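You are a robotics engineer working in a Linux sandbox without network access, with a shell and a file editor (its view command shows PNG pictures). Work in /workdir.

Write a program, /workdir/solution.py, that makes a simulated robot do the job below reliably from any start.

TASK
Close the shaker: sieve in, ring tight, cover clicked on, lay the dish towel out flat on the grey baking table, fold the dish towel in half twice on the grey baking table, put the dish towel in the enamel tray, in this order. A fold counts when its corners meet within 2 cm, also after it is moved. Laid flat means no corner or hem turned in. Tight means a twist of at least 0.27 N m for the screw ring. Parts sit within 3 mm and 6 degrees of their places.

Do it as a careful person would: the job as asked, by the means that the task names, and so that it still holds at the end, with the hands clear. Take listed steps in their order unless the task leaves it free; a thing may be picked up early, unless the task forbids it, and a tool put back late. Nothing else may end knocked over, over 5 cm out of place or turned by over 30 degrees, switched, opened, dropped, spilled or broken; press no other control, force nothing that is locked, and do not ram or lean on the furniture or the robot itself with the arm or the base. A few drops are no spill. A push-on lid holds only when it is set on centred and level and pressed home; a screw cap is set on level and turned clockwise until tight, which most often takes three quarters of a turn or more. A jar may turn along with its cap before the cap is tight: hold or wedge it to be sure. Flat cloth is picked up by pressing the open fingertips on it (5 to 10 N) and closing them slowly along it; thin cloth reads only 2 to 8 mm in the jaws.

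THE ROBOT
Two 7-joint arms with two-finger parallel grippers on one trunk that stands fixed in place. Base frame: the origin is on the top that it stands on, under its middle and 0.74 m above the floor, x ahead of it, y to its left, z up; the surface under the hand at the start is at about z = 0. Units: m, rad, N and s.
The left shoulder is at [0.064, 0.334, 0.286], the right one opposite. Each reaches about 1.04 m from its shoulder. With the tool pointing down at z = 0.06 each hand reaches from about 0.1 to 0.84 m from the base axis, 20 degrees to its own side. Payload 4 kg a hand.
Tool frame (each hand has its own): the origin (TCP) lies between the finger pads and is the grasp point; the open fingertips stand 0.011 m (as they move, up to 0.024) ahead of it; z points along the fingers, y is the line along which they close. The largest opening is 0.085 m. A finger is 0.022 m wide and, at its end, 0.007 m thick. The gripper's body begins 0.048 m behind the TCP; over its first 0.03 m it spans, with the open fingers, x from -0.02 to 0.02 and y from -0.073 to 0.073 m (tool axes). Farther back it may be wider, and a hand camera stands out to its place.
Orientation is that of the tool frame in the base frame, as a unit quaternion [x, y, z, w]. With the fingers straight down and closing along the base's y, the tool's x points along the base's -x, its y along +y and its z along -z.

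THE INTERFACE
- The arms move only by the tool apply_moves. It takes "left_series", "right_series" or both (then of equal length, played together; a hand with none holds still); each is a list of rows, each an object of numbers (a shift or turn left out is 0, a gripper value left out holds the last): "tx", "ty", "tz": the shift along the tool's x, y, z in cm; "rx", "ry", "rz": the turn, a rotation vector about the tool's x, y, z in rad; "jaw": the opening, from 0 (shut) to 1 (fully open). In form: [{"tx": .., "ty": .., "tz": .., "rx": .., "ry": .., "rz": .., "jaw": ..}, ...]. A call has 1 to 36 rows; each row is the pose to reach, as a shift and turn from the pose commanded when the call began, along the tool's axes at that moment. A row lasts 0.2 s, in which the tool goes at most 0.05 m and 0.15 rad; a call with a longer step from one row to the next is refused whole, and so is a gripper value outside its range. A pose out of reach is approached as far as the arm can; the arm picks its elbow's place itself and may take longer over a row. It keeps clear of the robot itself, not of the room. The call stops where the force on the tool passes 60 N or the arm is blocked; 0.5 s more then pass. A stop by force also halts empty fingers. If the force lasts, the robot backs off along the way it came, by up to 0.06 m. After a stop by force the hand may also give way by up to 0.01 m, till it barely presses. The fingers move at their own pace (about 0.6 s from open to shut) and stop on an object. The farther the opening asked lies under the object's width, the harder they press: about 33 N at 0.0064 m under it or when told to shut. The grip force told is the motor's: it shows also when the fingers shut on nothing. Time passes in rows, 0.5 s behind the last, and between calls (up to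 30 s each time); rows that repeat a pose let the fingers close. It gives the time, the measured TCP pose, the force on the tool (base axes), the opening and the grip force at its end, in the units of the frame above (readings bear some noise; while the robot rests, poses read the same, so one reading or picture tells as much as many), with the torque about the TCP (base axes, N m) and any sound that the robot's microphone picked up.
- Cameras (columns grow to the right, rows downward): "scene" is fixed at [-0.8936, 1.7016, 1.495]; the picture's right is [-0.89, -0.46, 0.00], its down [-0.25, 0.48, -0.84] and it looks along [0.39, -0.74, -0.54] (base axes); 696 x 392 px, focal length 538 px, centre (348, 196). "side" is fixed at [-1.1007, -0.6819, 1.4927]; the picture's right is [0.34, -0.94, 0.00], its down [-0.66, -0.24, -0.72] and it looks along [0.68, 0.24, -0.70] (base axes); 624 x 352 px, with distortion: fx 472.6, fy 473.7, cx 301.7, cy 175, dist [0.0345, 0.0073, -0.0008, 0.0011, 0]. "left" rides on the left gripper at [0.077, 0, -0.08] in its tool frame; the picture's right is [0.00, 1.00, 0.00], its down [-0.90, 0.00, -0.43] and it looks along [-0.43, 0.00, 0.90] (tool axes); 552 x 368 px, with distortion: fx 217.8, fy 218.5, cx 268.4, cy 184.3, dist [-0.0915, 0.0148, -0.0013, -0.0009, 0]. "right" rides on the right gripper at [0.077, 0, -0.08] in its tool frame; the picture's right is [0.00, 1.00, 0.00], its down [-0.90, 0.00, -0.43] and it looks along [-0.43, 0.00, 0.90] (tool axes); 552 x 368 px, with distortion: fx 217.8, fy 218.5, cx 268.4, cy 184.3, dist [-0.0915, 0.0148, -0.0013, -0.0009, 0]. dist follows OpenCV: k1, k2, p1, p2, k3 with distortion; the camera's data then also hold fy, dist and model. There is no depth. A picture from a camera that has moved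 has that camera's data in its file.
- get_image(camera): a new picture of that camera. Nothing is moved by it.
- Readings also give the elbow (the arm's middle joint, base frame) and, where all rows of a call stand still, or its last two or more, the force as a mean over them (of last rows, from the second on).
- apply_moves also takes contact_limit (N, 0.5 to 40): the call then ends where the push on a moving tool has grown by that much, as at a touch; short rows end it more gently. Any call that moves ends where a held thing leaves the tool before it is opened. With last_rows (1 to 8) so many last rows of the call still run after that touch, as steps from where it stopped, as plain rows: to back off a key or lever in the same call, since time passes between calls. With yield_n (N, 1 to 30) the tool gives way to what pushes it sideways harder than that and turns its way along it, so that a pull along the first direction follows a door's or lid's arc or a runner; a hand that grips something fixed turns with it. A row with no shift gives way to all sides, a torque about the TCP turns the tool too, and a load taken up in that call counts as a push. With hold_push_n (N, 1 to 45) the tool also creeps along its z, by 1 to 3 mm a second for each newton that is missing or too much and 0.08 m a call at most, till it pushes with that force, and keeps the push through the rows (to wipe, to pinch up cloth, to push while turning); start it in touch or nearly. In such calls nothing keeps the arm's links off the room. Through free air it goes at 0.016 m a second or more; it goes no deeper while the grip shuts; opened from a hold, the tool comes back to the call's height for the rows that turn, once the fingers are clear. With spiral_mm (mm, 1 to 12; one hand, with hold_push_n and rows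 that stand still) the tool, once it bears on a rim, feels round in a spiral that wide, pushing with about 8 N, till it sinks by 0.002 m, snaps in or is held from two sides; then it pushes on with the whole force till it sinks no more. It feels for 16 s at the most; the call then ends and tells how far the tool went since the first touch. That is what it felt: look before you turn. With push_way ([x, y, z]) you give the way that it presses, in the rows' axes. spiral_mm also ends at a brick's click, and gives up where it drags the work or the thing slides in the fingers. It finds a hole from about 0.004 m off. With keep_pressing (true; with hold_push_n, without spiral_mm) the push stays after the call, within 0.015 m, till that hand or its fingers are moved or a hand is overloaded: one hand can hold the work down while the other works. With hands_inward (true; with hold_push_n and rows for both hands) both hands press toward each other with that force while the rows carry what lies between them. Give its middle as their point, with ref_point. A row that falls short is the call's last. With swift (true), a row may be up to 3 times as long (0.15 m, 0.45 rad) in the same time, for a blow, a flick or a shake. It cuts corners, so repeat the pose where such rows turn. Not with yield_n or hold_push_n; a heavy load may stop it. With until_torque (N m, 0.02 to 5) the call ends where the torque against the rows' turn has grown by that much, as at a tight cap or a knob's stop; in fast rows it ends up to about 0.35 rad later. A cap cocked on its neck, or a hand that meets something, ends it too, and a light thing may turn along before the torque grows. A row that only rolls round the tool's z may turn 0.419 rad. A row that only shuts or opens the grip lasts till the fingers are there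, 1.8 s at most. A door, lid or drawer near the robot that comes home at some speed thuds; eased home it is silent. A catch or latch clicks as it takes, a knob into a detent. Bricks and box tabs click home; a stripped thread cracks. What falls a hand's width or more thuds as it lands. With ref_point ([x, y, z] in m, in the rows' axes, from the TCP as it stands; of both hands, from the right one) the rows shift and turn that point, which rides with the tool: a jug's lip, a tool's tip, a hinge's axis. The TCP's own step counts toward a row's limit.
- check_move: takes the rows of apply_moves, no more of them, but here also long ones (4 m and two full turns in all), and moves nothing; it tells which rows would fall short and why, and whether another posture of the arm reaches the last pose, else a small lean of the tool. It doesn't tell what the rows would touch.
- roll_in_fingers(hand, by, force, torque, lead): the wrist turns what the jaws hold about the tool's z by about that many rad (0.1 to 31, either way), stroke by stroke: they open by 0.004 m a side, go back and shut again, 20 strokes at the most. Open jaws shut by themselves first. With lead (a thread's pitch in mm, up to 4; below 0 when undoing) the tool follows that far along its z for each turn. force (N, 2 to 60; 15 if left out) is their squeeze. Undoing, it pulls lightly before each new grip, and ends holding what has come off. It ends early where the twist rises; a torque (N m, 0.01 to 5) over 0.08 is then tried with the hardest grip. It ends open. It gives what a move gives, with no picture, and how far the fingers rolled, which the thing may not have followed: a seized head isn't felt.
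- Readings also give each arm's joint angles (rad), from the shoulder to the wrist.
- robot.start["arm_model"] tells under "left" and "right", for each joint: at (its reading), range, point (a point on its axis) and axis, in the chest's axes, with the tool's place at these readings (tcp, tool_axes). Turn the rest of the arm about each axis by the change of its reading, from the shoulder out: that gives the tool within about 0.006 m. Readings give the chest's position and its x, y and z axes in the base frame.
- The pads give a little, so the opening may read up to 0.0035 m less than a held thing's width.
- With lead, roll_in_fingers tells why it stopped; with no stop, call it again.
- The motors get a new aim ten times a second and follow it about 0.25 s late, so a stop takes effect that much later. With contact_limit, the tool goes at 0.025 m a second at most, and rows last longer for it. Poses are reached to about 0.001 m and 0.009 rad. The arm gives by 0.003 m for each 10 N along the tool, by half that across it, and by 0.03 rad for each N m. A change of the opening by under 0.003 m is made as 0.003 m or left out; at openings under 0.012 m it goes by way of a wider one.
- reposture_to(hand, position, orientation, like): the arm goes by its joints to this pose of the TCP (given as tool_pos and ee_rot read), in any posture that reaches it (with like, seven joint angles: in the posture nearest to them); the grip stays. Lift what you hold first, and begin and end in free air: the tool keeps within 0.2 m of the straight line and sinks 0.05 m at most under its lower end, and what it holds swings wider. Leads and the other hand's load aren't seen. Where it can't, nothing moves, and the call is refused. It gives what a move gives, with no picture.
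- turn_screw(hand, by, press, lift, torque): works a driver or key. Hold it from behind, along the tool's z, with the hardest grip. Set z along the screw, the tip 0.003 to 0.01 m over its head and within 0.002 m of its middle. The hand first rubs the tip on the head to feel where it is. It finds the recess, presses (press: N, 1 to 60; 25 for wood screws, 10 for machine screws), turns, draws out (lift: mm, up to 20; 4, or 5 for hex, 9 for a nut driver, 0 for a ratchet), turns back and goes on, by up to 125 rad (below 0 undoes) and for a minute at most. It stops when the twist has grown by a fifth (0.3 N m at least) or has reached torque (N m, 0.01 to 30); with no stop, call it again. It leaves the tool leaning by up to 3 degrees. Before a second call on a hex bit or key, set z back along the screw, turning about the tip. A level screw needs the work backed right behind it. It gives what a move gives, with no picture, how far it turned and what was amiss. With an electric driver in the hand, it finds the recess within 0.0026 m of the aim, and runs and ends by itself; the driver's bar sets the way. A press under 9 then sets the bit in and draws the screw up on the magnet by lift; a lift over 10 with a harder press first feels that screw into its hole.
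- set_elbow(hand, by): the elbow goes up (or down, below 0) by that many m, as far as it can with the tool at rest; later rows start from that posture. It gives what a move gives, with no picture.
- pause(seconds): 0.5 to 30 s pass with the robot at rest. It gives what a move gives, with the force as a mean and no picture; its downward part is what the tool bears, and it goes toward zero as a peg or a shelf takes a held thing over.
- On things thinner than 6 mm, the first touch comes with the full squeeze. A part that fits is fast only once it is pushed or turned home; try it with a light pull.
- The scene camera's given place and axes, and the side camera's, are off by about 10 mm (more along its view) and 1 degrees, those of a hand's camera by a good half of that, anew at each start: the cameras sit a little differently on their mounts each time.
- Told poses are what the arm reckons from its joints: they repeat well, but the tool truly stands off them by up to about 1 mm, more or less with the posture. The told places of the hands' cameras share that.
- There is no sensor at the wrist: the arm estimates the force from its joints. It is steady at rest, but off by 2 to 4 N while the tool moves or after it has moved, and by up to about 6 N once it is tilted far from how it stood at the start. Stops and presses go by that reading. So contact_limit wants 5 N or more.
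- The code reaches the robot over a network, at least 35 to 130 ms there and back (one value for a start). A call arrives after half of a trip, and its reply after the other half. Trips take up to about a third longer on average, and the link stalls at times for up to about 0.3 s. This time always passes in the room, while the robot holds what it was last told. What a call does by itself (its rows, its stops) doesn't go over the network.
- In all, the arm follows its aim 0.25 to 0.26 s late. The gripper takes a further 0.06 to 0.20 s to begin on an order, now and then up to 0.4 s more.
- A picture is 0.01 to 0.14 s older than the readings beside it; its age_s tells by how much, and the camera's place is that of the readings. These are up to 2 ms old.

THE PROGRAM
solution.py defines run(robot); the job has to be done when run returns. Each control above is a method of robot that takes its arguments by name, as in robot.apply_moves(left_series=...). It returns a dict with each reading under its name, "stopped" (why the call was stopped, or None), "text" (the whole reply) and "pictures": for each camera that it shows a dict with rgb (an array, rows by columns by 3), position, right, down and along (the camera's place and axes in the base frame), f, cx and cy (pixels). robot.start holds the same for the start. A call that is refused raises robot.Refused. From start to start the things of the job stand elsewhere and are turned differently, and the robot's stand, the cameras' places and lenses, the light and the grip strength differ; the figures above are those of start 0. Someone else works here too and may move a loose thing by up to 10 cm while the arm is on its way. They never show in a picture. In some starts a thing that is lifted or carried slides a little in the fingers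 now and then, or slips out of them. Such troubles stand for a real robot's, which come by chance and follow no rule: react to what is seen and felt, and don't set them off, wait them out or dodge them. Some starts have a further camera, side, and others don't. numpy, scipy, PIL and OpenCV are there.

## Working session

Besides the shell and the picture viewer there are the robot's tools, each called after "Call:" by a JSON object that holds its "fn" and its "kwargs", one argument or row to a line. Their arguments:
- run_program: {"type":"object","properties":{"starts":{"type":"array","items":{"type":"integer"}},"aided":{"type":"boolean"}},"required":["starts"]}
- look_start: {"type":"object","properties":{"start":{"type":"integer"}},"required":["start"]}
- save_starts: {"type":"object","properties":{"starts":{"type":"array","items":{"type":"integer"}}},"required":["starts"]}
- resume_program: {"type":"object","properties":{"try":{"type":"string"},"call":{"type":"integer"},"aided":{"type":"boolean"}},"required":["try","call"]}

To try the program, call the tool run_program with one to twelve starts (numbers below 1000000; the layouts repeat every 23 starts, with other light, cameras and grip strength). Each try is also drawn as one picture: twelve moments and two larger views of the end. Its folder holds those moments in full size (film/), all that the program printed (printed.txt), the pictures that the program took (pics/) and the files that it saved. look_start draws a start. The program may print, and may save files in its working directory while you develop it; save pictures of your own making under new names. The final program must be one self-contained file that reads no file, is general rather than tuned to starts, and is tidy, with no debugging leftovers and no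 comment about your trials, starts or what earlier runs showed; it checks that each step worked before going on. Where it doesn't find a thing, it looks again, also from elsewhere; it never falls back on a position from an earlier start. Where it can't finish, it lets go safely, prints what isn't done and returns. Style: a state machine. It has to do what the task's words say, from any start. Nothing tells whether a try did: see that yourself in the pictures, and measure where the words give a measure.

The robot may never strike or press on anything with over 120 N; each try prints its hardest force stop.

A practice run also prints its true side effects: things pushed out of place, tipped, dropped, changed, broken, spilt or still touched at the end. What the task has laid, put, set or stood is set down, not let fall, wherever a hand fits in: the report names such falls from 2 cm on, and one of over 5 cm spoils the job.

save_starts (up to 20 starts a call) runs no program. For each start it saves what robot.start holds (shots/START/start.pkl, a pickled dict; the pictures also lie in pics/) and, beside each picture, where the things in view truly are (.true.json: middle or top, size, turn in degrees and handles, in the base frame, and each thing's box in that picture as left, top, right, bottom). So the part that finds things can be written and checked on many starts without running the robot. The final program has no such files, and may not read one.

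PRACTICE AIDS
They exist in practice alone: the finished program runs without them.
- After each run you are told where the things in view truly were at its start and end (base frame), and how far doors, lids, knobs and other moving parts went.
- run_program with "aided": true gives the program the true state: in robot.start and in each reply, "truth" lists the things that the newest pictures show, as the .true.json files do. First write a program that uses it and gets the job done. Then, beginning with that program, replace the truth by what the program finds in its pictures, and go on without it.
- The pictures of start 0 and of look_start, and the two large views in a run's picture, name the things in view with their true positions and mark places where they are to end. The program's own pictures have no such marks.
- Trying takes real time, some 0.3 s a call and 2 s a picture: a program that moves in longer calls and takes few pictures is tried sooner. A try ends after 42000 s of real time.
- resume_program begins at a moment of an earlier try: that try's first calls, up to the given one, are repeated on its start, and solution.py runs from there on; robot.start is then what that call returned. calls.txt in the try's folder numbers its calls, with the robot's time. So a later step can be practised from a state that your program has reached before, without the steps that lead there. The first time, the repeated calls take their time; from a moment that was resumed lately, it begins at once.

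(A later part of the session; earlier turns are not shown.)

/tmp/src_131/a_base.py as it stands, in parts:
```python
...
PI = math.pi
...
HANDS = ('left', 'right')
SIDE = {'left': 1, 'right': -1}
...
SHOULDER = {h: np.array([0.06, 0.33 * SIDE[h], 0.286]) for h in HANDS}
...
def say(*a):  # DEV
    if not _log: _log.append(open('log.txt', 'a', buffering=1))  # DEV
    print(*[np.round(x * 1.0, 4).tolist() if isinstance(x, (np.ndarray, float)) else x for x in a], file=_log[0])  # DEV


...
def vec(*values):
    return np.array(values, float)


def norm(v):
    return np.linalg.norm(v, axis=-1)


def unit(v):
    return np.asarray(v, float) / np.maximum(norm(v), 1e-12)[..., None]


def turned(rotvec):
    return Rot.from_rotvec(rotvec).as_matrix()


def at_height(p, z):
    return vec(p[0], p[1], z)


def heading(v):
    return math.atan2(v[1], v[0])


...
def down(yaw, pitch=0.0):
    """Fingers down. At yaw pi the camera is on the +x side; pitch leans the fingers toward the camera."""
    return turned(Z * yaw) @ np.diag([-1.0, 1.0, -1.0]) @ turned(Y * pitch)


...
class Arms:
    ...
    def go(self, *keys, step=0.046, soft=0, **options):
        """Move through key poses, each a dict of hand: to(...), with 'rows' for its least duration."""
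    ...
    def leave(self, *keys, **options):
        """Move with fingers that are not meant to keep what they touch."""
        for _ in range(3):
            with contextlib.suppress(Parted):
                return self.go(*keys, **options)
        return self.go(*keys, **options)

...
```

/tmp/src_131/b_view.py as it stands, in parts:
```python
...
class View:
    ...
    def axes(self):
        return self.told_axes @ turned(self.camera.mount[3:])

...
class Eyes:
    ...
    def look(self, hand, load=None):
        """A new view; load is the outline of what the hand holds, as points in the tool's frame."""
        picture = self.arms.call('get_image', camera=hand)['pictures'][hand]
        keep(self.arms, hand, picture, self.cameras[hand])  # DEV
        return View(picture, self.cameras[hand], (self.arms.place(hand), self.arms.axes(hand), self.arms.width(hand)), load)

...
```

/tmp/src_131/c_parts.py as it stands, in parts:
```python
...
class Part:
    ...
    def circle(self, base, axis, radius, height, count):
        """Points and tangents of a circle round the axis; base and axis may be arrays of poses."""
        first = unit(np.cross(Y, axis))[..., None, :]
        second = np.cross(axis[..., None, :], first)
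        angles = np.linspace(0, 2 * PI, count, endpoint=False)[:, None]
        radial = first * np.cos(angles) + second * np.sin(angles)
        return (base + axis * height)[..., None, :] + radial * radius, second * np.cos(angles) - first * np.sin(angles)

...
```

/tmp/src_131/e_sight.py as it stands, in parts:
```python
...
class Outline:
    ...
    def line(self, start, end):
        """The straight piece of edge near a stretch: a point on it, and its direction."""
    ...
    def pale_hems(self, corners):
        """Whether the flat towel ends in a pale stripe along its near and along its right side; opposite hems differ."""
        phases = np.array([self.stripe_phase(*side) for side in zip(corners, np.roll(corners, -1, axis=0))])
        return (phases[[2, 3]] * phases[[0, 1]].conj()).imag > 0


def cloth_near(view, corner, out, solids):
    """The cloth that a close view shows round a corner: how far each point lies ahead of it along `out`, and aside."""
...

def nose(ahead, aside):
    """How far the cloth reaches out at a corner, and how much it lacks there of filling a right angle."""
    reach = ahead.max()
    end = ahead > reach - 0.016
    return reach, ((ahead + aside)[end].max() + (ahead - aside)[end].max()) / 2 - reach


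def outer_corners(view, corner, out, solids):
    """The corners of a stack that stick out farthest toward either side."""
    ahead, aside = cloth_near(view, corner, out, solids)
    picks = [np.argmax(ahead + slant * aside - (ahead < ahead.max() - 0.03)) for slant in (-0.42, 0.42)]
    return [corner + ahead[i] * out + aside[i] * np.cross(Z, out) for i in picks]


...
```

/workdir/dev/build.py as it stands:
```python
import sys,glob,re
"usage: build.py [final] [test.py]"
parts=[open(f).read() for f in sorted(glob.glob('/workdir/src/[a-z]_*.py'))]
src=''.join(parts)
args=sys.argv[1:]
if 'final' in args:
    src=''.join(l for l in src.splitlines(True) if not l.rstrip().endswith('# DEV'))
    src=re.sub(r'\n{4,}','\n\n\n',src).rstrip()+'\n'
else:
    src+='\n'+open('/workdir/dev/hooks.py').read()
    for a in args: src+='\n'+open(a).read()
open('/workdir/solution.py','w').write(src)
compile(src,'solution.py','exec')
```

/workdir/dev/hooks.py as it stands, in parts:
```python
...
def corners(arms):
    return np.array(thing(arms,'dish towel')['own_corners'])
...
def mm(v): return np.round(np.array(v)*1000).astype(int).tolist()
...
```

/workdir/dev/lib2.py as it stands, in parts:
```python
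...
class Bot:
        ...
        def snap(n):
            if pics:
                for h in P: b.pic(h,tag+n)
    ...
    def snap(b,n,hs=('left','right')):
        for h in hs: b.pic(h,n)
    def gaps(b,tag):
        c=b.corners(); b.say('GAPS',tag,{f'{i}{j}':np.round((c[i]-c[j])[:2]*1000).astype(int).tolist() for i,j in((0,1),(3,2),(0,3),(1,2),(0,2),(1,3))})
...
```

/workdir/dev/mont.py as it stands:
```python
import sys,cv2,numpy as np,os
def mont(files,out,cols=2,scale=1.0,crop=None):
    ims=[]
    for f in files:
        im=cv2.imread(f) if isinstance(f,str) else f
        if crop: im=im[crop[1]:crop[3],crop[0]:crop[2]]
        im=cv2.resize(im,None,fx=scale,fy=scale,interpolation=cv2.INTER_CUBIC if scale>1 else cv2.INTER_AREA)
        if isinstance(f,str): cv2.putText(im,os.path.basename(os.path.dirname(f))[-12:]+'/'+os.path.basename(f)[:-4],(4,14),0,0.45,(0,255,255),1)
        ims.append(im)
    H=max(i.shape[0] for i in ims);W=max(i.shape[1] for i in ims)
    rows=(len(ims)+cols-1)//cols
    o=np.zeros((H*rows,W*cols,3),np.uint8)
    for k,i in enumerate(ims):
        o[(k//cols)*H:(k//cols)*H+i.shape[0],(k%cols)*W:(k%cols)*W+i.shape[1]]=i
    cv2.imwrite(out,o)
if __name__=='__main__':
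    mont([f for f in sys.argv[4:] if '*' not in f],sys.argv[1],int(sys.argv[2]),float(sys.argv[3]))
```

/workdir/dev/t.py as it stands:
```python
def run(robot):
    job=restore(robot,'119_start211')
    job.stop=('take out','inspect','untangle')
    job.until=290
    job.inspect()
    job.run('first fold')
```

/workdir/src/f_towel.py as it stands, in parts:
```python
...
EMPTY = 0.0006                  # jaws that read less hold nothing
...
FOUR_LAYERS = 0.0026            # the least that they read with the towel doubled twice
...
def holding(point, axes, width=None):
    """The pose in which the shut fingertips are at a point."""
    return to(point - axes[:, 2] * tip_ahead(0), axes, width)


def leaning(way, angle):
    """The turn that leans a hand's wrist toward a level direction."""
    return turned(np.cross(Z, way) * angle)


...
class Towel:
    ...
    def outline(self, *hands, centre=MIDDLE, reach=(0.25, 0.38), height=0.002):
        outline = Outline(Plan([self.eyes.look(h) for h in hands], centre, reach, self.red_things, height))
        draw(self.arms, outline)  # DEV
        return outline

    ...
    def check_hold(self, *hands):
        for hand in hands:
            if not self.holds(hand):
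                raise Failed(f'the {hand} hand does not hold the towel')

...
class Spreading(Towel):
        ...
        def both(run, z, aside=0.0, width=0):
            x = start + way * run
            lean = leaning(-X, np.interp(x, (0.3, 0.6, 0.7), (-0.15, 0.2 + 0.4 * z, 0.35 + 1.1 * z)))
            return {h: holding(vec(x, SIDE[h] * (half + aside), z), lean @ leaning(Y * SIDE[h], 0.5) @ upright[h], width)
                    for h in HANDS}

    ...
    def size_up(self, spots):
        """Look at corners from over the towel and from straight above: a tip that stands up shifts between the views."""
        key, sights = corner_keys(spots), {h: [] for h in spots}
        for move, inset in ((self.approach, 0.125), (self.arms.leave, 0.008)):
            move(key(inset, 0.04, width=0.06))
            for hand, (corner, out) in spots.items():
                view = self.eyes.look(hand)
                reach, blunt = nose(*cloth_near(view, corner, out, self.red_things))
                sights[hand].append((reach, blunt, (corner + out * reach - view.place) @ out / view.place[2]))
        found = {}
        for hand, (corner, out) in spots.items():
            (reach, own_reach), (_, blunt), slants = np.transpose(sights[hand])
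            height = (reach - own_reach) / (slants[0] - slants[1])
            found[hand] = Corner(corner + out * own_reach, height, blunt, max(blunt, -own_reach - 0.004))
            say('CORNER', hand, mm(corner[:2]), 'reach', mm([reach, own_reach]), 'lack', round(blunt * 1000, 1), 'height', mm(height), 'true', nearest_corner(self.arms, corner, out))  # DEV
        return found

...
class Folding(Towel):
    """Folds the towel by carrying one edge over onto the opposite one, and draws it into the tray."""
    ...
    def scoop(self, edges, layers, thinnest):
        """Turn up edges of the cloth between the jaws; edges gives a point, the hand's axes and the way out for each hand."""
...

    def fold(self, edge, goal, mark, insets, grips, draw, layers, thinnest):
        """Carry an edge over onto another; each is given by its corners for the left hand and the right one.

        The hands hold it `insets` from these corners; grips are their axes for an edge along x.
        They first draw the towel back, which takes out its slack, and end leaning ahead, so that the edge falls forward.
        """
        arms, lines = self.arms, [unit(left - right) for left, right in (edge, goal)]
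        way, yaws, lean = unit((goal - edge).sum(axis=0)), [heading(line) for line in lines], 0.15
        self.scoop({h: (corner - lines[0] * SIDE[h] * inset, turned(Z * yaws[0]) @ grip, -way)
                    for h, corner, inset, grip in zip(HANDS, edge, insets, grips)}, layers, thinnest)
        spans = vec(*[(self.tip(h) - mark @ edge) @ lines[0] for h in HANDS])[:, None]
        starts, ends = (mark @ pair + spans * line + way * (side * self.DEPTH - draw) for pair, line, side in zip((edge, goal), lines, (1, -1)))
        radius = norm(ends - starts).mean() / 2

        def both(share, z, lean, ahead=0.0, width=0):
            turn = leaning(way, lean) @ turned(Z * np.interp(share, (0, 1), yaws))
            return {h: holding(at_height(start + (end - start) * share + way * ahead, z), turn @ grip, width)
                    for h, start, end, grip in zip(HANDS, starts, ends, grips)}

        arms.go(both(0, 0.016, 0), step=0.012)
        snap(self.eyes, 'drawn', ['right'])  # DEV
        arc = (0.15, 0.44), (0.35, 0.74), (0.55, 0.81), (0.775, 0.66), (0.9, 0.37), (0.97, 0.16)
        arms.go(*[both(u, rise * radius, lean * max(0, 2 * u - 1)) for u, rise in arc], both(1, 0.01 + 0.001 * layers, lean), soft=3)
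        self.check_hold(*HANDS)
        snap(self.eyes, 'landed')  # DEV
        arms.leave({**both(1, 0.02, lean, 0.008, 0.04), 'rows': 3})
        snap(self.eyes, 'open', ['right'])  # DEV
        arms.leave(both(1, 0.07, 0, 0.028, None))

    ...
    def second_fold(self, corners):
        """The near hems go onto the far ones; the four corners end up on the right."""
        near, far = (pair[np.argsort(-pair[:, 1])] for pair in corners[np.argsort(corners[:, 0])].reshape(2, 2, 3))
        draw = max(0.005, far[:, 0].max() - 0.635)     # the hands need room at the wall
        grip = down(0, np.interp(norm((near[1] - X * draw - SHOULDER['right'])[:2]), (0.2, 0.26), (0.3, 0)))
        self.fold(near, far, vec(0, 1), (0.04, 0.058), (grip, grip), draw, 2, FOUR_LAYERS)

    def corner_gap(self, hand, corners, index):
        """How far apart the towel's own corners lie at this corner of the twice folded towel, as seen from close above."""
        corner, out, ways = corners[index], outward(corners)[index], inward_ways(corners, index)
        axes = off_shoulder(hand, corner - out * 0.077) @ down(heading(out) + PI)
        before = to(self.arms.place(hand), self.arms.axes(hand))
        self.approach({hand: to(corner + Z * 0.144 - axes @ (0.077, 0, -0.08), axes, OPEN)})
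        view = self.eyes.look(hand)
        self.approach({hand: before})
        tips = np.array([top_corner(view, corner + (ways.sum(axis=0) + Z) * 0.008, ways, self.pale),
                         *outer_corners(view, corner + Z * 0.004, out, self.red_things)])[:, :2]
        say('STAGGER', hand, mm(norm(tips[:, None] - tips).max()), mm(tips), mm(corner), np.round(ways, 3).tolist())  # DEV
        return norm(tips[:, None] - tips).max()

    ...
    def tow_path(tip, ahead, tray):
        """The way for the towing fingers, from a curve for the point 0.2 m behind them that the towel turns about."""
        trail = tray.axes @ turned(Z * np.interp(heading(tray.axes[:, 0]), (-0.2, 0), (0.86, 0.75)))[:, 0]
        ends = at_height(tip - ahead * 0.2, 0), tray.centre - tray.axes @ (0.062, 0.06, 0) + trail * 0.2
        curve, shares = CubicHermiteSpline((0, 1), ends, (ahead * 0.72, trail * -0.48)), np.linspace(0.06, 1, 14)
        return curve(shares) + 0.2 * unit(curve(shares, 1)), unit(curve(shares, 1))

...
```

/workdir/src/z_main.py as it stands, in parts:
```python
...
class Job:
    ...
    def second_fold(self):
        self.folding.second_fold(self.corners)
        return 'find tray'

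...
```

```bash
cd /workdir; ls runs/133_start211/*.png; cd runs/133_start211; python3 ../../dev/mont.py /workdir/v/a.png 3 1.0 p012rlifted.png p017rlanded.png p019ropen.png p029lshut.png p030rshut.png p033rlifted.png p035rdrawn.png p038rlanded.png p040ropen.png
```

```text
runs/133_start211/film.png
runs/133_start211/p002l.png
runs/133_start211/p003map.png
runs/133_start211/p003r.png
runs/133_start211/p008lshut.png
runs/133_start211/p009rshut.png
runs/133_start211/p011llifted.png
runs/133_start211/p012rlifted.png
runs/133_start211/p014rdrawn.png
runs/133_start211/p016llanded.png
runs/133_start211/p017rlanded.png
runs/133_start211/p019ropen.png
runs/133_start211/p023l.png
runs/133_start211/p024map.png
runs/133_start211/p024r.png
runs/133_start211/p029lshut.png
runs/133_start211/p030rshut.png
runs/133_start211/p032llifted.png
runs/133_start211/p033rlifted.png
runs/133_start211/p035rdrawn.png
runs/133_start211/p037llanded.png
runs/133_start211/p038rlanded.png
runs/133_start211/p040ropen.png
runs/133_start211/p045r.png
runs/133_start211/p047l.png
runs/133_start211/p048map.png
runs/133_start211/p048r.png
runs/133_start211/p050r.png
```

View /workdir/v/a.png

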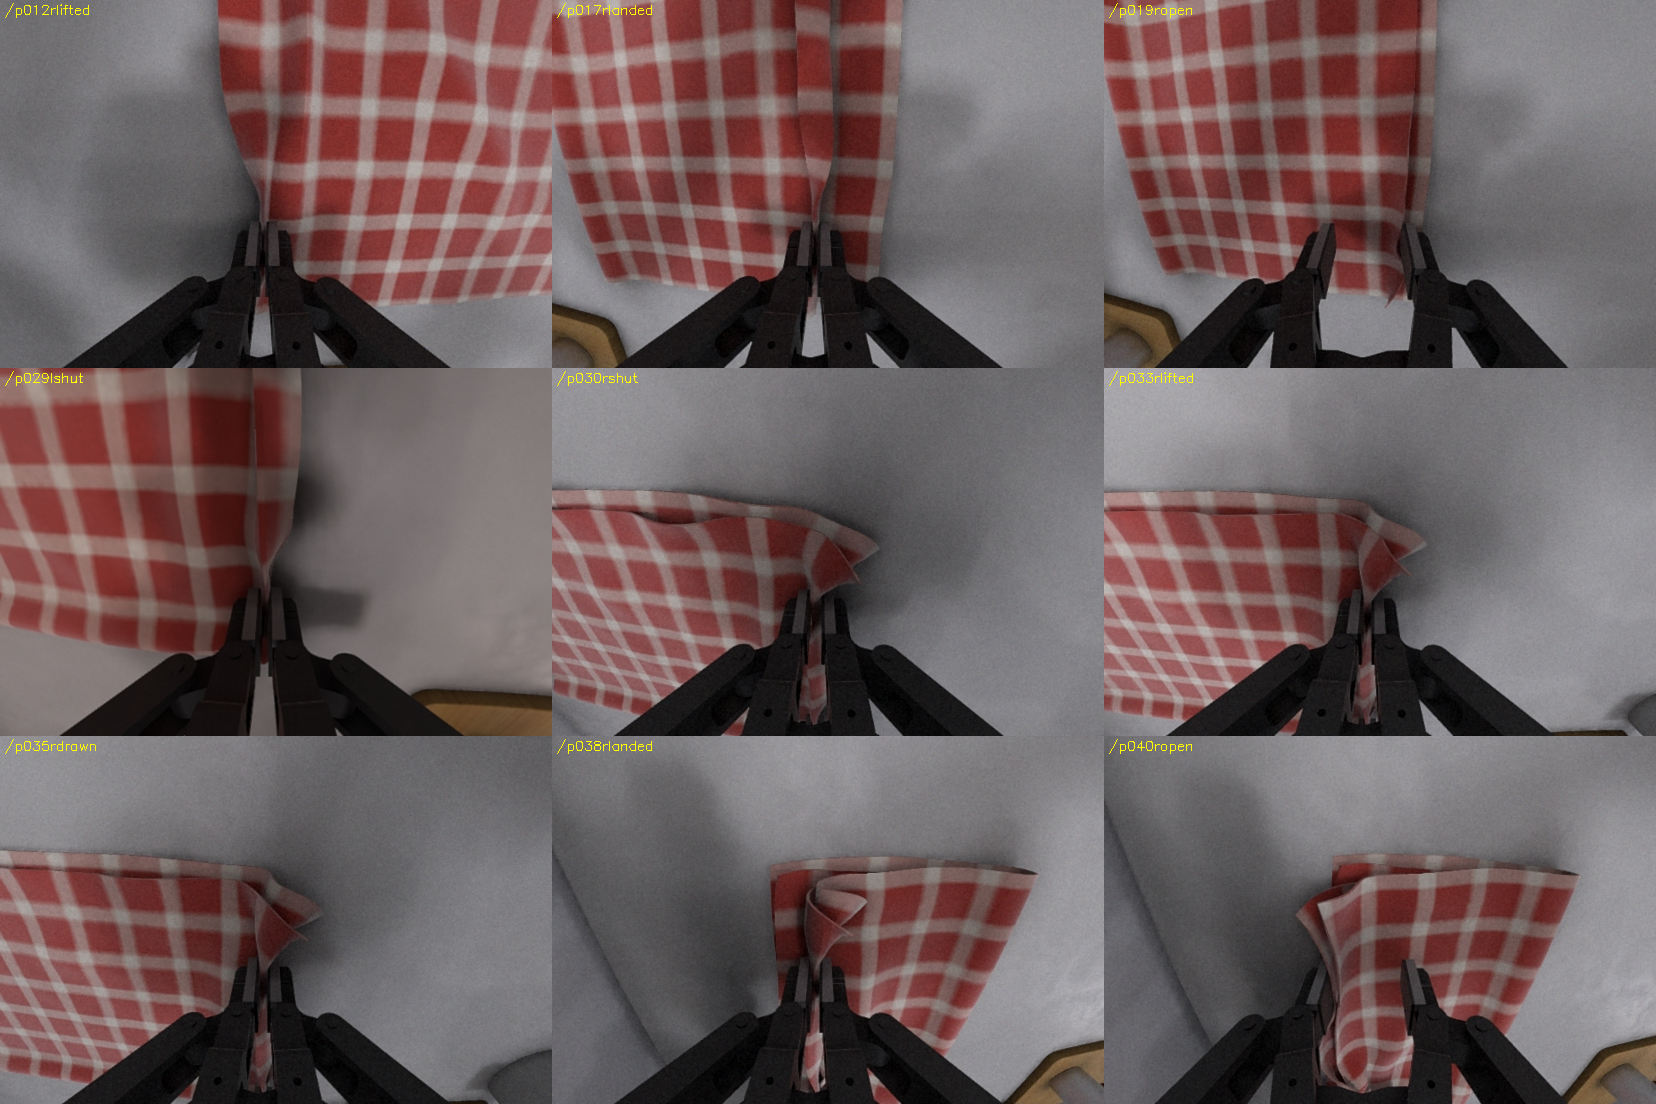

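```bash
cd /workdir; python3 - <<'EOF'
p='src/f_towel.py'; s=open(p).read()
s=s.replace("""way, yaws, lean = unit((goal - edge).sum(axis=0)), [heading(line) for line in lines], 0.15
""","""way, yaws = unit((goal - edge).sum(axis=0)), [heading(line) for line in lines]
        lean = np.interp((goal[:, 0].max() - draw) * way[0], (0.635, 0.68), (0.15, -0.03))
""")
s=s.replace("draw = max(0.005, far[:, 0].max() - 0.635) ","draw = max(0, far[:, 0].max() - 0.68)      ")
s=s.replace("""        arms.go(both(0, 0.016, 0), step=0.012)
""","""        if draw > 0:
            arms.go(both(0, 0.016, 0), step=0.012)
""")
s=s.replace("""        arms.leave({**both(1, 0.02, lean, 0.008, 0.04), 'rows': 3})
""","""        arms.leave({**both(1, 0.02, lean - 0.03, 0.008, 0.044), 'rows': 3})
""")
s=s.replace("arms.leave(both(1, 0.07, 0, 0.028, None))","arms.leave(both(1, 0.07, lean - 0.2, 0.022, None))")
open(p,'w').write(s)
p='src/z_main.py'; s=open(p).read()
s=s.replace("self.folding.second_fold(self.corners)","self.folding.second_fold(self.outline.corners((0.012, 0.07)))")
open(p,'w').write(s)
EOF
cat > /tmp/tp.py <<'EOF'
import glob,os
os.chdir('/tmp/dry')
exec(''.join(open(f).read() for f in sorted(glob.glob('/workdir/src/[a-z]_*.py')))+open('/workdir/dev/hooks.py').read())
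class T(Tray):
    def __init__(s,c,y): s.centre,s.axes=vec(*c,0),turned(Z*math.radians(y))
im=np.full((1000,1800,3),255,np.uint8)
for k,(c,y) in enumerate((((0.134,-0.551),-10),((0.16,-0.65),25))):
    tr=T(c,y); P=lambda p:(int(k*900+150-p[1]*800),int(800-p[0]*1000*0.8-100))
    box=[tr.centre+tr.axes@vec(a*.155,b*.125,0) for a,b in((1,1),(1,-1),(-1,-1),(-1,1))]
    cv2.polylines(im,[np.array([P(b) for b in box])],True,(0,150,0),2)
    cs=np.array([(0.67,-0.195,0),(0.67,0.05,0),(0.5,0.05,0),(0.5,-0.195,0)])
    tip=vec(0.642,-0.16,0); ahead=unit(cs[0]-cs[2])
    pts,ways=Folding.tow_path(tip,ahead,tr)
    cv2.polylines(im,[np.array([P(b) for b in cs])],True,(0,0,255),2)
    for i,(p,w) in enumerate(zip(pts,ways)):
        R=turned(Z*(heading(w)-heading(ahead)))
        cv2.circle(im,P(p),4,(0,0,0),-1)
        if i%3==1: cv2.polylines(im,[np.array([P(p+R@(b-tip)) for b in cs])],True,(255,0,0),1)
        print(mm(p[:2]),round(math.degrees(heading(w))),end='; ')
    print()
    cv2.circle(im,P(SHOULDER['right']),60,(0,0,0),1); cv2.line(im,P((0.73,0.1)),P((0.73,-0.92)),(0,0,0),2)
cv2.imwrite('/workdir/v/a.png',im[50:800])
EOF
python3 /tmp/tp.py
```

```text
[627, -215] -67; [588, -271] -82; [536, -313] -97; [482, -343] -110; [432, -367] -120; [384, -391] -128; [338, -415] -133; [292, -440] -137; [247, -466] -140; [203, -492] -142; [161, -518] -144; [122, -544] -144; [88, -571] -143; [63, -599] -142; 
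[618, -218] -69; [566, -274] -87; [506, -312] -103; [451, -340] -115; [400, -368] -124; [352, -397] -130; [305, -430] -134; [259, -465] -136; [216, -503] -137; [176, -542] -136; [142, -584] -134; [119, -629] -131; [111, -678] -124; [129, -731] -112; 
```

View /workdir/v/a.png

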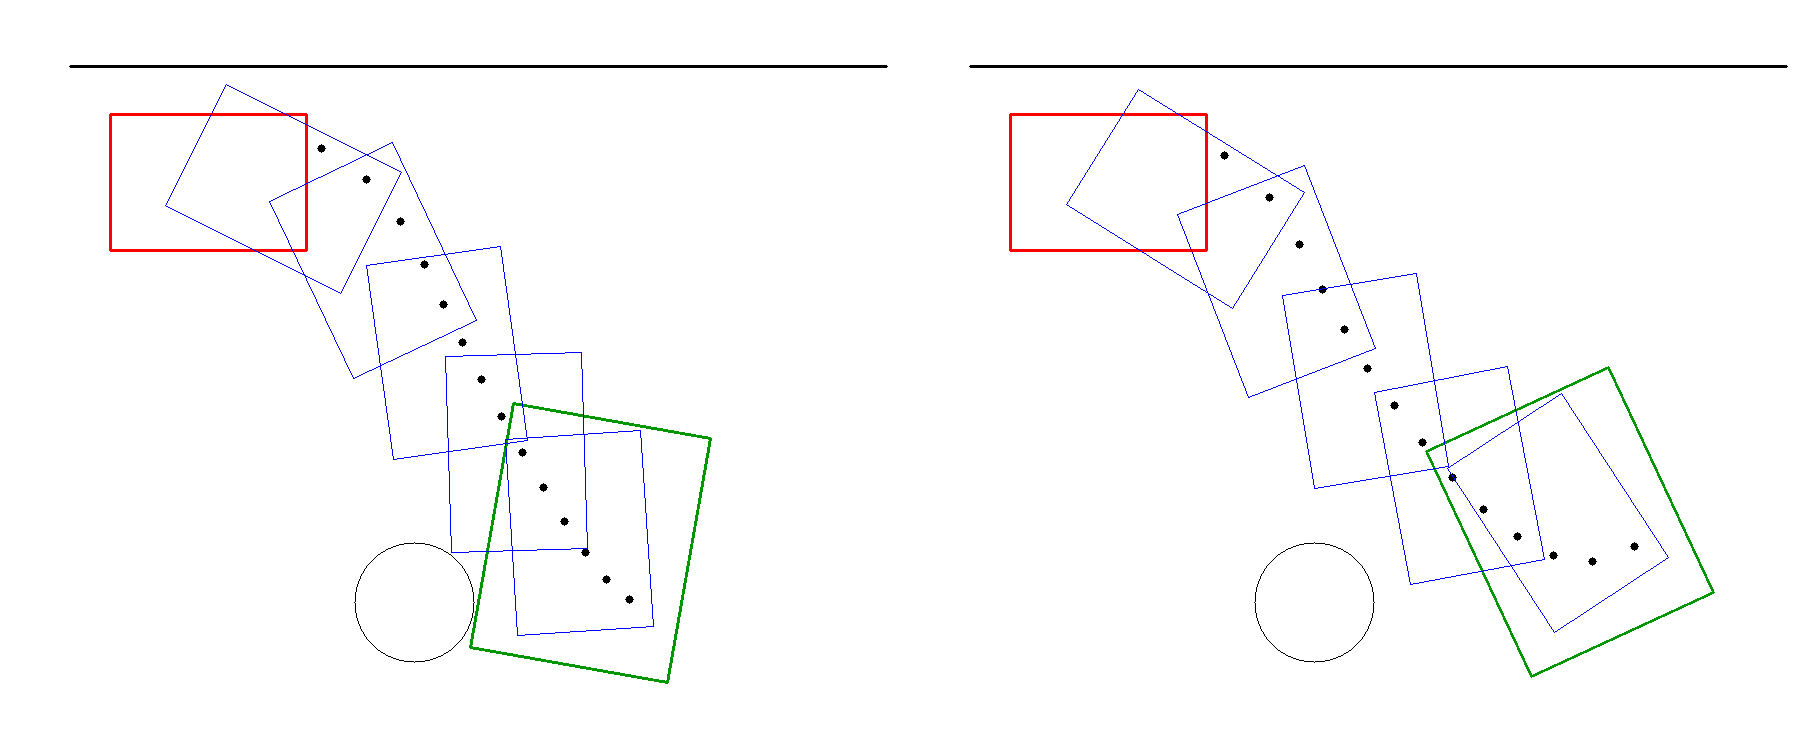

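```bash
cd /workdir; python3 dev/build.py dev/t.py
```

```text
(no output)
```

Call:
{"fn": "resume_program", "kwargs": {
  "try": "119_start211",
  "call": 106,
  "aided": true
}}

```text
start 211: the program ran to its end; ended at 245 s after 54 calls; force stops 0; side effects: none; picture: runs/134_start211/film.png
truly, at the start (base frame, m): sieve top middle [0.263, 0.229, 0.018], turned -85.0 degrees; screw ring middle [0.047, 0.229, 0.02], turned -90.0 degrees; dust cover middle [0.08, 0.115, 0.019], turned -90.0 degrees; dish towel middle [0.193, -0.237, 0.025], its own corners [[0.267, -0.345, 0.001], [0.157, -0.23, 0.001], [0.082, -0.209, 0.013], [0.257, -0.311, 0.041]], 16% lying open; grey baking table top [0.33, -0.23, 0.0], turned 90.0 degrees; towel tray top [0.133, -0.55, 0.004], turned -100.0 degrees; shaker can middle [0.195, 0.125, 0.055], turned -90.0 degrees
truly, at the end (base frame, m): sieve top middle [0.263, 0.229, 0.018], turned -85.0 degrees; screw ring middle [0.047, 0.229, 0.02], turned -90.0 degrees; dust cover middle [0.08, 0.115, 0.019], turned -90.0 degrees; dish towel middle [0.601, -0.08, 0.005], its own corners [[0.626, -0.187, 0.016], [0.629, -0.18, 0.029], [0.679, -0.19, 0.003], [0.685, -0.191, 0.001]], 23% lying open; grey baking table top [0.33, -0.23, 0.0], turned 90.0 degrees; towel tray top [0.133, -0.55, 0.004], turned -100.0 degrees; shaker can middle [0.195, 0.125, 0.055], turned -90.0 degrees; small drying board middle [0.135, 0.16, 0.006], turned -90.0 degrees
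truly, parts that move: pink mailer left inner wall turns from 90 (shut) to 0 (open) degrees: 0 at the start, 0 to 0 on the way, 0 at the end; pink mailer left outer wall turns from 90 (shut) to 0 (open) degrees: 0 at the start, 0 to 0 on the way, 0 at the end; pink mailer front wall turns from 90 (shut) to 0 (open) degrees: 0 at the start, 0 to 0 on the way, 0 at the end; pink mailer left front ear turns from 90 (shut) to 0 (open) degrees: -0 at the start, -0 to -0 on the way, -0 at the end; pink mailer right outer wall turns from 90 (shut) to 0 (open) degrees: -0 at the start, -0 to -0 on the way, -0 at the end; pink mailer right front ear turns from 90 (shut) to 0 (open) degrees: -0 at the start, -0 to -0 on the way, -0 at the end
inspect quarter, at 244 s: the corners lie 19 mm apart
```

```bash
cd /workdir; d=$(ls -d runs/* | tail -1); echo $d; grep -v " pic " $d/log.txt | cut -c1-200 | grep -E "GAPS|STATE|FAILED|RECT|STAGG|INSIDE|g[1-9]|\|"
```

```text
runs/134_start211
GAPS survey (334 -257 3) (324 230 1) (663 245 1) (678 -247 4) 01:487 32:492 03:344 12:339 02:600 13:594 1.0
RECT [[677, -252], [666, 242], [324, 231], [344, -259]] sides [493, 343, 490, 333] bulge 6 skew 3 blunt [4, 2, 6, 2]
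STATE first fold call 3 t 180.2
7 apply t=188.8(9) l [0.6099, 0.2108, 0.0265] F[-1.8, 5.9, 11.5] w0.0023 g13 r [0.3862, 0.2023, 0.0261] F[-2.3, 0.4, 10.0] w0.0029 g7
GAPS shut (337 -252 4) (337 224 1) (653 236 1) (681 -238 4) 01:476 32:474 03:344 12:316 02:581 13:576 0.95
10 apply t=189.9(3) l [0.6092, 0.2039, 0.0359] F[-1.0, 0.6, 1.1] w0.0023 g13 r [0.3847, 0.1961, 0.0324] F[-1.0, -0.1, -0.7] w0.0029 g7
GAPS lifted (337 -252 4) (339 216 3) (653 230 11) (681 -238 4) 01:468 32:468 03:344 12:314 02:576 13:568 0.94
13 apply t=192.2(6) l [0.6073, 0.2635, 0.0385] F[-1.1, 0.0, 3.9] w0.0023 g13 r [0.383, 0.2545, 0.0394] F[-0.2, -0.5, -1.5] w0.0029 g6
GAPS drawn (335 -206 4) (335 272 8) (654 287 14) (679 -192 4) 01:478 32:479 03:344 12:319 02:587 13:577 0.96
15 apply t=196.6(16) l [0.6183, -0.1605, 0.0344] F[0.3, 1.2, 3.0] w0.0023 g13 r [0.3952, -0.1675, 0.0341] F[-0.6, 1.2, -0.1] w0.0029 g7
GAPS landed (335 -206 4) (346 -146 7) (668 -139 15) (680 -192 4) 01:61 32:55 03:345 12:322 02:339 13:337 0.5
GAPS open (335 -206 2) (340 -187 20) (673 -189 13) (680 -192 1) 01:26 32:14 03:345 12:333 02:338 13:340 0.5
STATE inspect half call 20 t 199.9
GAPS survey (335 -206 2) (340 -187 20) (673 -190 11) (680 -192 1) 01:26 32:12 03:345 12:333 02:338 13:340 0.5
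RECT [[342, -204], [680, -196], [675, 46], [328, 36]] sides [338, 242, 347, 240] bulge 6 skew -4 blunt [3, 4, 2, 6]
STATE second fold call 24 t 204.4
28 apply t=214.8(9) l [0.3588, -0.0012, 0.0258] F[0.7, 8.8, 10.1] w0.0035 g12 r [0.3677, -0.1467, 0.0259] F[-3.7, -9.2, 10.4] w0.0032 g19
GAPS shut (353 -183 7) (347 -175 24) (671 -190 11) (678 -192 1) 01:19 32:12 03:325 12:324 02:318 13:332 0.46
31 apply t=216.1(5) l [0.3636, 0.0005, 0.037] F[1.3, 12.0, 1.0] w0.0035 g11 r [0.3731, -0.1482, 0.0365] F[-1.5, -10.7, -1.0] w0.0029 g35
GAPS lifted (357 -186 21) (355 -180 36) (671 -190 11) (678 -192 1) 01:16 32:12 03:321 12:317 02:314 13:325 0.47
34 apply t=217.2(4) l [0.3582, -0.0008, 0.0399] F[1.1, 13.4, 3.2] w0.0035 g12 r [0.368, -0.15, 0.0398] F[-1.2, -11.7, -1.7] w0.0029 g35
GAPS drawn (352 -188 25) (350 -182 39) (671 -190 11) (678 -192 1) 01:15 32:12 03:326 12:322 02:319 13:330 0.47
36 apply t=220.7(17) l [0.6468, 0.0103, 0.0375] F[-0.1, 10.5, 2.0] w0.0035 g12 r [0.6458, -0.1403, 0.037] F[-2.0, -10.1, 3.0] w0.0029 g35
GAPS landed (627 -176 20) (625 -169 37) (678 -191 3) (684 -191 1) 01:18 32:6 03:61 12:66 02:55 13:72 0.23
GAPS open (626 -187 16) (629 -180 29) (679 -190 3) (685 -191 1) 01:15 32:6 03:61 12:57 02:54 13:63 0.23
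STATE find tray call 41 t 223.9
STATE inspect quarter call 45 t 232.7
GAPS survey (626 -187 16) (629 -180 29) (679 -190 3) (685 -191 1) 01:15 32:6 03:61 12:57 02:54 13:63 0.23
RECT [[684, -194], [676, 48], [519, 41], [529, -207]] sides [242, 158, 249, 155] bulge 9 skew -8 blunt [7, 9, 2, 1]
STAGGER right 19 [[665, -191], [685, -192], [685, -192]] [684, -194, 0] [[-0.996, -0.089, 0.0], [-0.03, 1.0, 0.0]]
FAILED inspect quarter the corners lie 19 mm apart
STATE inspect call 54 t 245.3
```

```bash
cd /workdir; python3 - <<'EOF'
p='src/f_towel.py'; s=open(p).read()
a=s.index("    def fold(self, edge, goal, mark"); b=s.index("    def corner_gap(")
s=s[:a]+'''    def fold(self, edge, goal, sighted, insets, grips, draw, layers, thinnest):
        """Carry an edge over onto another; each is given by its corners for the left hand and the right one.

        The hands hold it `insets` from these corners; grips are their axes for an edge along x. They first draw the towel
        back, and aim anew at the corner that the `sighted` hand looks down on. The rear fingers stroke the edge out.
        """
        arms, lines, index = self.arms, [unit(left - right) for left, right in (edge, goal)], HANDS.index(sighted)
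        way, yaws = unit((goal - edge).sum(axis=0)), [heading(line) for line in lines]
        self.scoop({h: (corner - lines[0] * SIDE[h] * inset, turned(Z * yaws[0]) @ grip, -way)
                    for h, corner, inset, grip in zip(HANDS, edge, insets, grips)}, layers, thinnest)
        spans, corner = vec(*[(self.tip(h) - edge[index]) @ lines[0] for h in HANDS])[:, None], goal[index] - way * draw
        starts, ends = edge[index] + spans * lines[0] + way * (self.DEPTH - draw), corner + spans * lines[1] - way * self.DEPTH
        radius, low = norm(ends - starts).mean() / 2, 0.002 + 0.004 * layers

        def both(share, z, lean, ahead=0.0, width=0):
            turn = leaning(way, lean) @ turned(Z * np.interp(share, (0, 1), yaws))
            return {h: holding(at_height(start + (end - start) * share + way * ahead, z), turn @ grip, width)
                    for h, start, end, grip in zip(HANDS, starts, ends, grips)}

        arms.go(both(0, 0.016, 0), step=0.012)
        snap(self.eyes, 'drawn', ['right'])  # DEV
        arc = (0.15, 0.44), (0.35, 0.74), (0.55, 0.81), (0.775, 0.66), (0.89, 0.38)
        arms.go(*[both(u, rise * radius, 0) for u, rise in arc], both(1, 0.035, 0.1, -0.02), soft=3)
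        out = unit(way + lines[1] * SIDE[sighted])
        shift = apex(*cloth_near(self.eyes.look(sighted), corner, out, self.red_things)) @ [out, np.cross(Z, out)]
        say('SHIFT', mm(shift), 'corner', mm(corner + shift))  # DEV
        gaps(arms, 'hover')  # DEV
        ends += shift
        arms.go(both(1, low + 0.003, 0.15), step=0.015)
        self.check_hold(*HANDS)
        snap(self.eyes, 'landed')  # DEV
        arms.leave({**both(1, low + 0.004, 0, 0.003, 0.04), 'rows': 3})
        snap(self.eyes, 'open', ['right'])  # DEV
        arms.leave(both(1, low + 0.002, -0.15, 0.015, None), both(1, low + 0.004, -0.15, 0.04, None), both(1, 0.07, -0.15, 0.045, None), step=0.015)
        snap(self.eyes, 'stroked', ['right'])  # DEV

    def first_fold(self, outline, corners):
        """The left hem goes onto the right one."""
        self.pale = outline.pale_hems(corners)
        draw = max(0.01, -0.19 - corners[0, 1])         # the left hand reaches no farther to the right
        grips = down(PI, np.interp(corners[:, 0].max(), (0.56, 0.695), (0, 0.45))), down(PI)
        self.fold(corners[[1, 2]], corners[[0, 3]], 'left', (0.04, 0.035), grips, draw, 1, EMPTY)

    def second_fold(self, corners):
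        """The near hems go onto the far ones; the four corners end up on the right."""
        near, far = (pair[np.argsort(-pair[:, 1])] for pair in corners[np.argsort(corners[:, 0])].reshape(2, 2, 3))
        draw = max(0.005, far[:, 0].max() - 0.63)       # the hands need room at the wall
        grip = down(0, np.interp(norm((near[1] - X * draw - SHOULDER['right'])[:2]), (0.2, 0.26), (0.3, 0)))
        self.fold(near, far, 'right', (0.035, 0.035), (grip, grip), draw, 2, FOUR_LAYERS)

'''+s[b:]
open(p,'w').write(s)
p='src/e_sight.py'; s=open(p).read()
a=s.index("def nose("); b=s.index("def outer_corners(")
s=s[:a]+'''def apex(ahead, aside):
    """Where the right angle lies that just takes in the cloth at a corner: how far ahead, and aside."""
    end = ahead > ahead.max() - 0.016
    first, second = (ahead + aside)[end].max(), (ahead - aside)[end].max()
    return vec(first + second, first - second) / 2


'''+s[b:]
open(p,'w').write(s)
p='src/f_towel.py'; s=open(p).read()
s=s.replace("""                reach, blunt = nose(*cloth_near(view, corner, out, self.red_things))
""","""                ahead, aside = cloth_near(view, corner, out, self.red_things)
                reach, blunt = ahead.max(), apex(ahead, aside)[0] - ahead.max()
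""")
open(p,'w').write(s)
EOF
grep -n "nose(" src/*.py; python3 dev/build.py dev/t.py
```

```text
(no output)
```

Call:
{"fn": "resume_program", "kwargs": {
  "try": "119_start211",
  "call": 106,
  "aided": true
}}

```text
start 211: the program ran to its end; ended at 253 s after 60 calls; force stops 0; side effects: none; picture: runs/135_start211/film.png
truly, at the start (base frame, m): sieve top middle [0.263, 0.229, 0.018], turned -85.0 degrees; screw ring middle [0.047, 0.229, 0.02], turned -90.0 degrees; dust cover middle [0.08, 0.115, 0.019], turned -90.0 degrees; dish towel middle [0.193, -0.237, 0.025], its own corners [[0.267, -0.345, 0.001], [0.157, -0.23, 0.001], [0.082, -0.209, 0.013], [0.257, -0.311, 0.041]], 16% lying open; grey baking table top [0.33, -0.23, 0.0], turned 90.0 degrees; towel tray top [0.133, -0.55, 0.004], turned -100.0 degrees; shaker can middle [0.195, 0.125, 0.055], turned -90.0 degrees
truly, at the end (base frame, m): sieve top middle [0.263, 0.229, 0.018], turned -85.0 degrees; screw ring middle [0.047, 0.229, 0.02], turned -90.0 degrees; dust cover middle [0.08, 0.115, 0.019], turned -90.0 degrees; dish towel middle [0.551, -0.093, 0.005], its own corners [[0.616, -0.206, 0.023], [0.648, -0.189, 0.001], [0.625, -0.208, 0.003], [0.628, -0.206, 0.001]], 27% lying open; grey baking table top [0.33, -0.23, 0.0], turned 90.0 degrees; towel tray top [0.133, -0.55, 0.004], turned -100.0 degrees; shaker can middle [0.195, 0.125, 0.055], turned -90.0 degrees; small drying board middle [0.135, 0.16, 0.006], turned -90.0 degrees
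truly, parts that move: pink mailer left inner wall turns from 90 (shut) to 0 (open) degrees: 0 at the start, 0 to 0 on the way, 0 at the end; pink mailer left outer wall turns from 90 (shut) to 0 (open) degrees: 0 at the start, 0 to 0 on the way, 0 at the end; pink mailer front wall turns from 90 (shut) to 0 (open) degrees: 0 at the start, 0 to 0 on the way, 0 at the end; pink mailer left front ear turns from 90 (shut) to 0 (open) degrees: -0 at the start, -0 to -0 on the way, -0 at the end; pink mailer right outer wall turns from 90 (shut) to 0 (open) degrees: -0 at the start, -0 to -0 on the way, -0 at the end; pink mailer right front ear turns from 90 (shut) to 0 (open) degrees: -0 at the start, -0 to -0 on the way, -0 at the end
inspect quarter, at 251 s: the corners do not meet
```

```bash
cd /workdir; cat > dev/l.sh <<'EOF'
d=${1:-$(ls -d runs/* | tail -1)}; echo $d; grep -v " pic " $d/log.txt | cut -c1-170 | grep -E "GAPS|STATE|FAILED|RECT|STAGG|INSIDE|SHIFT|BEND|g[1-9]|\|" | sed -E 's/apply //; s/ F\[[^]]*\]//g' | cut -c1-140
EOF
sh dev/l.sh
```

```text
runs/135_start211
GAPS survey (334 -257 3) (324 230 1) (663 245 1) (678 -247 4) 01:487 32:492 03:344 12:339 02:600 13:594 1.0
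RECT [[677, -252], [666, 242], [324, 231], [343, -259]] sides [493, 343, 490, 334] bulge 5 skew 2 blunt [5, 2, 6, 2]
STATE first fold call 3 t 180.2
7 t=189.3(7) l [0.6284, 0.2124, 0.0269] w0.0029 g4 r [0.359, 0.2018, 0.0258] w0.0029 g14
GAPS shut (335 -249 4) (328 206 2) (662 224 2) (679 -238 4) 01:455 32:462 03:344 12:334 02:575 13:565 0.95
10 t=190.4(2) l [0.6263, 0.2042, 0.0345] w0.0029 g5 r [0.3575, 0.195, 0.0332] w0.0023 g14
GAPS lifted (335 -249 5) (327 198 9) (661 216 10) (679 -238 4) 01:447 32:454 03:344 12:334 02:567 13:560 0.94
13 t=192.7(8) l [0.6244, 0.2643, 0.0381] w0.0029 g5 r [0.3558, 0.2535, 0.0396] w0.0023 g13
GAPS drawn (336 -206 4) (325 257 16) (660 275 14) (680 -192 4) 01:463 32:467 03:344 12:335 02:580 13:572 0.96
15 t=196.8(14) l [0.6363, -0.138, 0.0564] w0.0029 g5 r [0.3646, -0.1474, 0.0591] w0.0023 g14
SHIFT [3, -5, 0] corner [681, -195, 0]
GAPS hover (336 -206 4) (334 -141 36) (672 -126 33) (680 -192 4) 01:72 32:72 03:344 12:338 02:346 13:351 0.51
17 t=198.6(7) l [0.6379, -0.1652, 0.0308] w0.0029 g5 r [0.37, -0.173, 0.0319] w0.0029 g13
GAPS landed (337 -209 5) (340 -166 10) (674 -153 8) (680 -192 4) 01:43 32:39 03:343 12:334 02:341 13:341 0.51
GAPS open (337 -209 3) (342 -179 19) (675 -184 19) (680 -193 1) 01:34 32:20 03:343 12:333 02:339 13:338 0.51
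GAPS stroked (333 -207 2) (340 -180 20) (672 -211 13) (677 -212 1) 01:33 32:13 03:344 12:333 02:339 13:339 0.51
STATE inspect half call 23 t 203.2
    | left hand out of reach, approached as far as the arm can: row 4 (row 4: the arm would meet the other arm; short by 0.026 m and 0.087 r
GAPS survey (333 -207 2) (340 -180 20) (672 -211 13) (677 -212 1) 01:33 32:13 03:344 12:333 02:339 13:339 0.51
RECT [[337, -208], [677, -217], [684, 30], [334, 35]] sides [341, 247, 349, 243] bulge 8 skew -4 blunt [7, 6, 2, 8]
STATE second fold call 29 t 212.9
33 t=223.4(11) l [0.3666, -0.0047, 0.0261] w0.0064 g22 r [0.3692, -0.1739, 0.0261] w0.0035 g19
GAPS shut (351 -193 1) (369 -175 17) (670 -207 13) (675 -209 1) 01:30 32:13 03:324 12:302 02:319 13:308 0.46
36 t=224.5(5) l [0.3712, -0.0043, 0.0373] w0.0064 g23 r [0.3736, -0.1744, 0.0379] w0.0035 g36
GAPS lifted (342 -184 1) (372 -175 29) (670 -207 13) (675 -209 1) 01:42 32:13 03:333 12:300 02:329 13:306 0.46
39 t=227.2(12) l [0.3088, -0.0052, 0.0398] w0.0064 g22 r [0.3122, -0.1751, 0.0396] w0.0035 g35
GAPS drawn (283 -189 1) (311 -177 31) (617 -206 13) (622 -208 1) 01:42 32:13 03:339 12:307 02:334 13:313 0.46
41 t=230.6(18) l [0.5749, -0.005, 0.0599] w0.0061 g22 r [0.5649, -0.1764, 0.0589] w0.0035 g35
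SHIFT [6, -2, 0] corner [623, -212, 0]
GAPS hover (539 -184 9) (563 -177 50) (619 -206 13) (623 -208 1) 01:48 32:12 03:87 12:73 02:83 13:83 0.25
43 t=232.4(9) l [0.6026, -0.0084, 0.0369] w0.0061 g22 r [0.5931, -0.1793, 0.0364] w0.0032 g35
GAPS landed (558 -191 9) (590 -180 27) (625 -207 9) (628 -206 1) 01:38 32:8 03:72 12:47 02:68 13:52 0.25
GAPS open (567 -197 13) (612 -170 43) (625 -206 10) (628 -206 1) 01:60 32:9 03:62 12:50 02:58 13:57 0.26
GAPS stroked (616 -206 23) (648 -189 1) (625 -208 3) (628 -206 1) 01:42 32:4 03:25 12:29 02:22 13:26 0.27
STATE find tray call 49 t 236.8
STATE inspect quarter call 53 t 245.3
GAPS survey (616 -206 23) (648 -189 1) (625 -208 3) (628 -206 1) 01:42 32:4 03:25 12:29 02:22 13:26 0.27
RECT [[652, -209], [642, 33], [469, 36], [460, -215]] sides [243, 173, 251, 192] bulge 13 skew -2 blunt [18, 18, 4, 3]
GAPS survey (616 -206 23) (648 -189 1) (625 -208 3) (628 -206 1) 01:42 32:4 03:25 12:29 02:22 13:26 0.27
RECT [[649, -209], [642, 36], [469, 36], [461, -215]] sides [245, 173, 251, 188] bulge 11 skew -5 blunt [15, 18, 4, 1]
FAILED inspect quarter the corners do not meet
STATE inspect call 60 t 252.5
```

```bash
cd /workdir/runs/135_start211; ls *.png | tr '\n' ' '; python3 ../../dev/mont.py /workdir/v/a.png 3 1.0 p021ropen.png p023rstroked.png p028r.png p035rshut.png p038rlifted.png p042r.png p045rlanded.png p047ropen.png p049rstroked.png
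```

```text
film.png p002l.png p003map.png p003r.png p008lshut.png p009rshut.png p011llifted.png p012rlifted.png p014rdrawn.png p016l.png p018llanded.png p019rlanded.png p021ropen.png p023rstroked.png p028l.png p029map.png p029r.png p034lshut.png p035rshut.png p037llifted.png p038rlifted.png p040rdrawn.png p042r.png p044llanded.png p045rlanded.png p047ropen.png p049rstroked.png p053r.png p055l.png p056map.png p056r.png p058l.png p059map.png p059r.png [ WARN:0@0.017] global loadsave.cpp:275 findDecoder imread_('p028r.png'): can't open/read file: check file path/integrity
Traceback (most recent call last):
  File "/workdir/runs/135_start211/../../dev/mont.py", line 17, in <module>
    mont([f for f in sys.argv[4:] if '*' not in f],sys.argv[1],int(sys.argv[2]),float(sys.argv[3]))
    ~~~~^^^^^^^^^^^^^^^^^^^^^^^^^^^^^^^^^^^^^^^^^^^^^^^^^^^^^^^^^^^^^^^^^^^^^^^^^^^^^^^^^^^^^^^^^^^
  File "/workdir/runs/135_start211/../../dev/mont.py", line 7, in mont
    im=cv2.resize(im,None,fx=scale,fy=scale,interpolation=cv2.INTER_CUBIC if scale>1 else cv2.INTER_AREA)
cv2.error: OpenCV(4.12.0) /io/opencv/modules/imgproc/src/resize.cpp:4208: error: (-215:Assertion failed) !ssize.empty() in function 'resize'
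```

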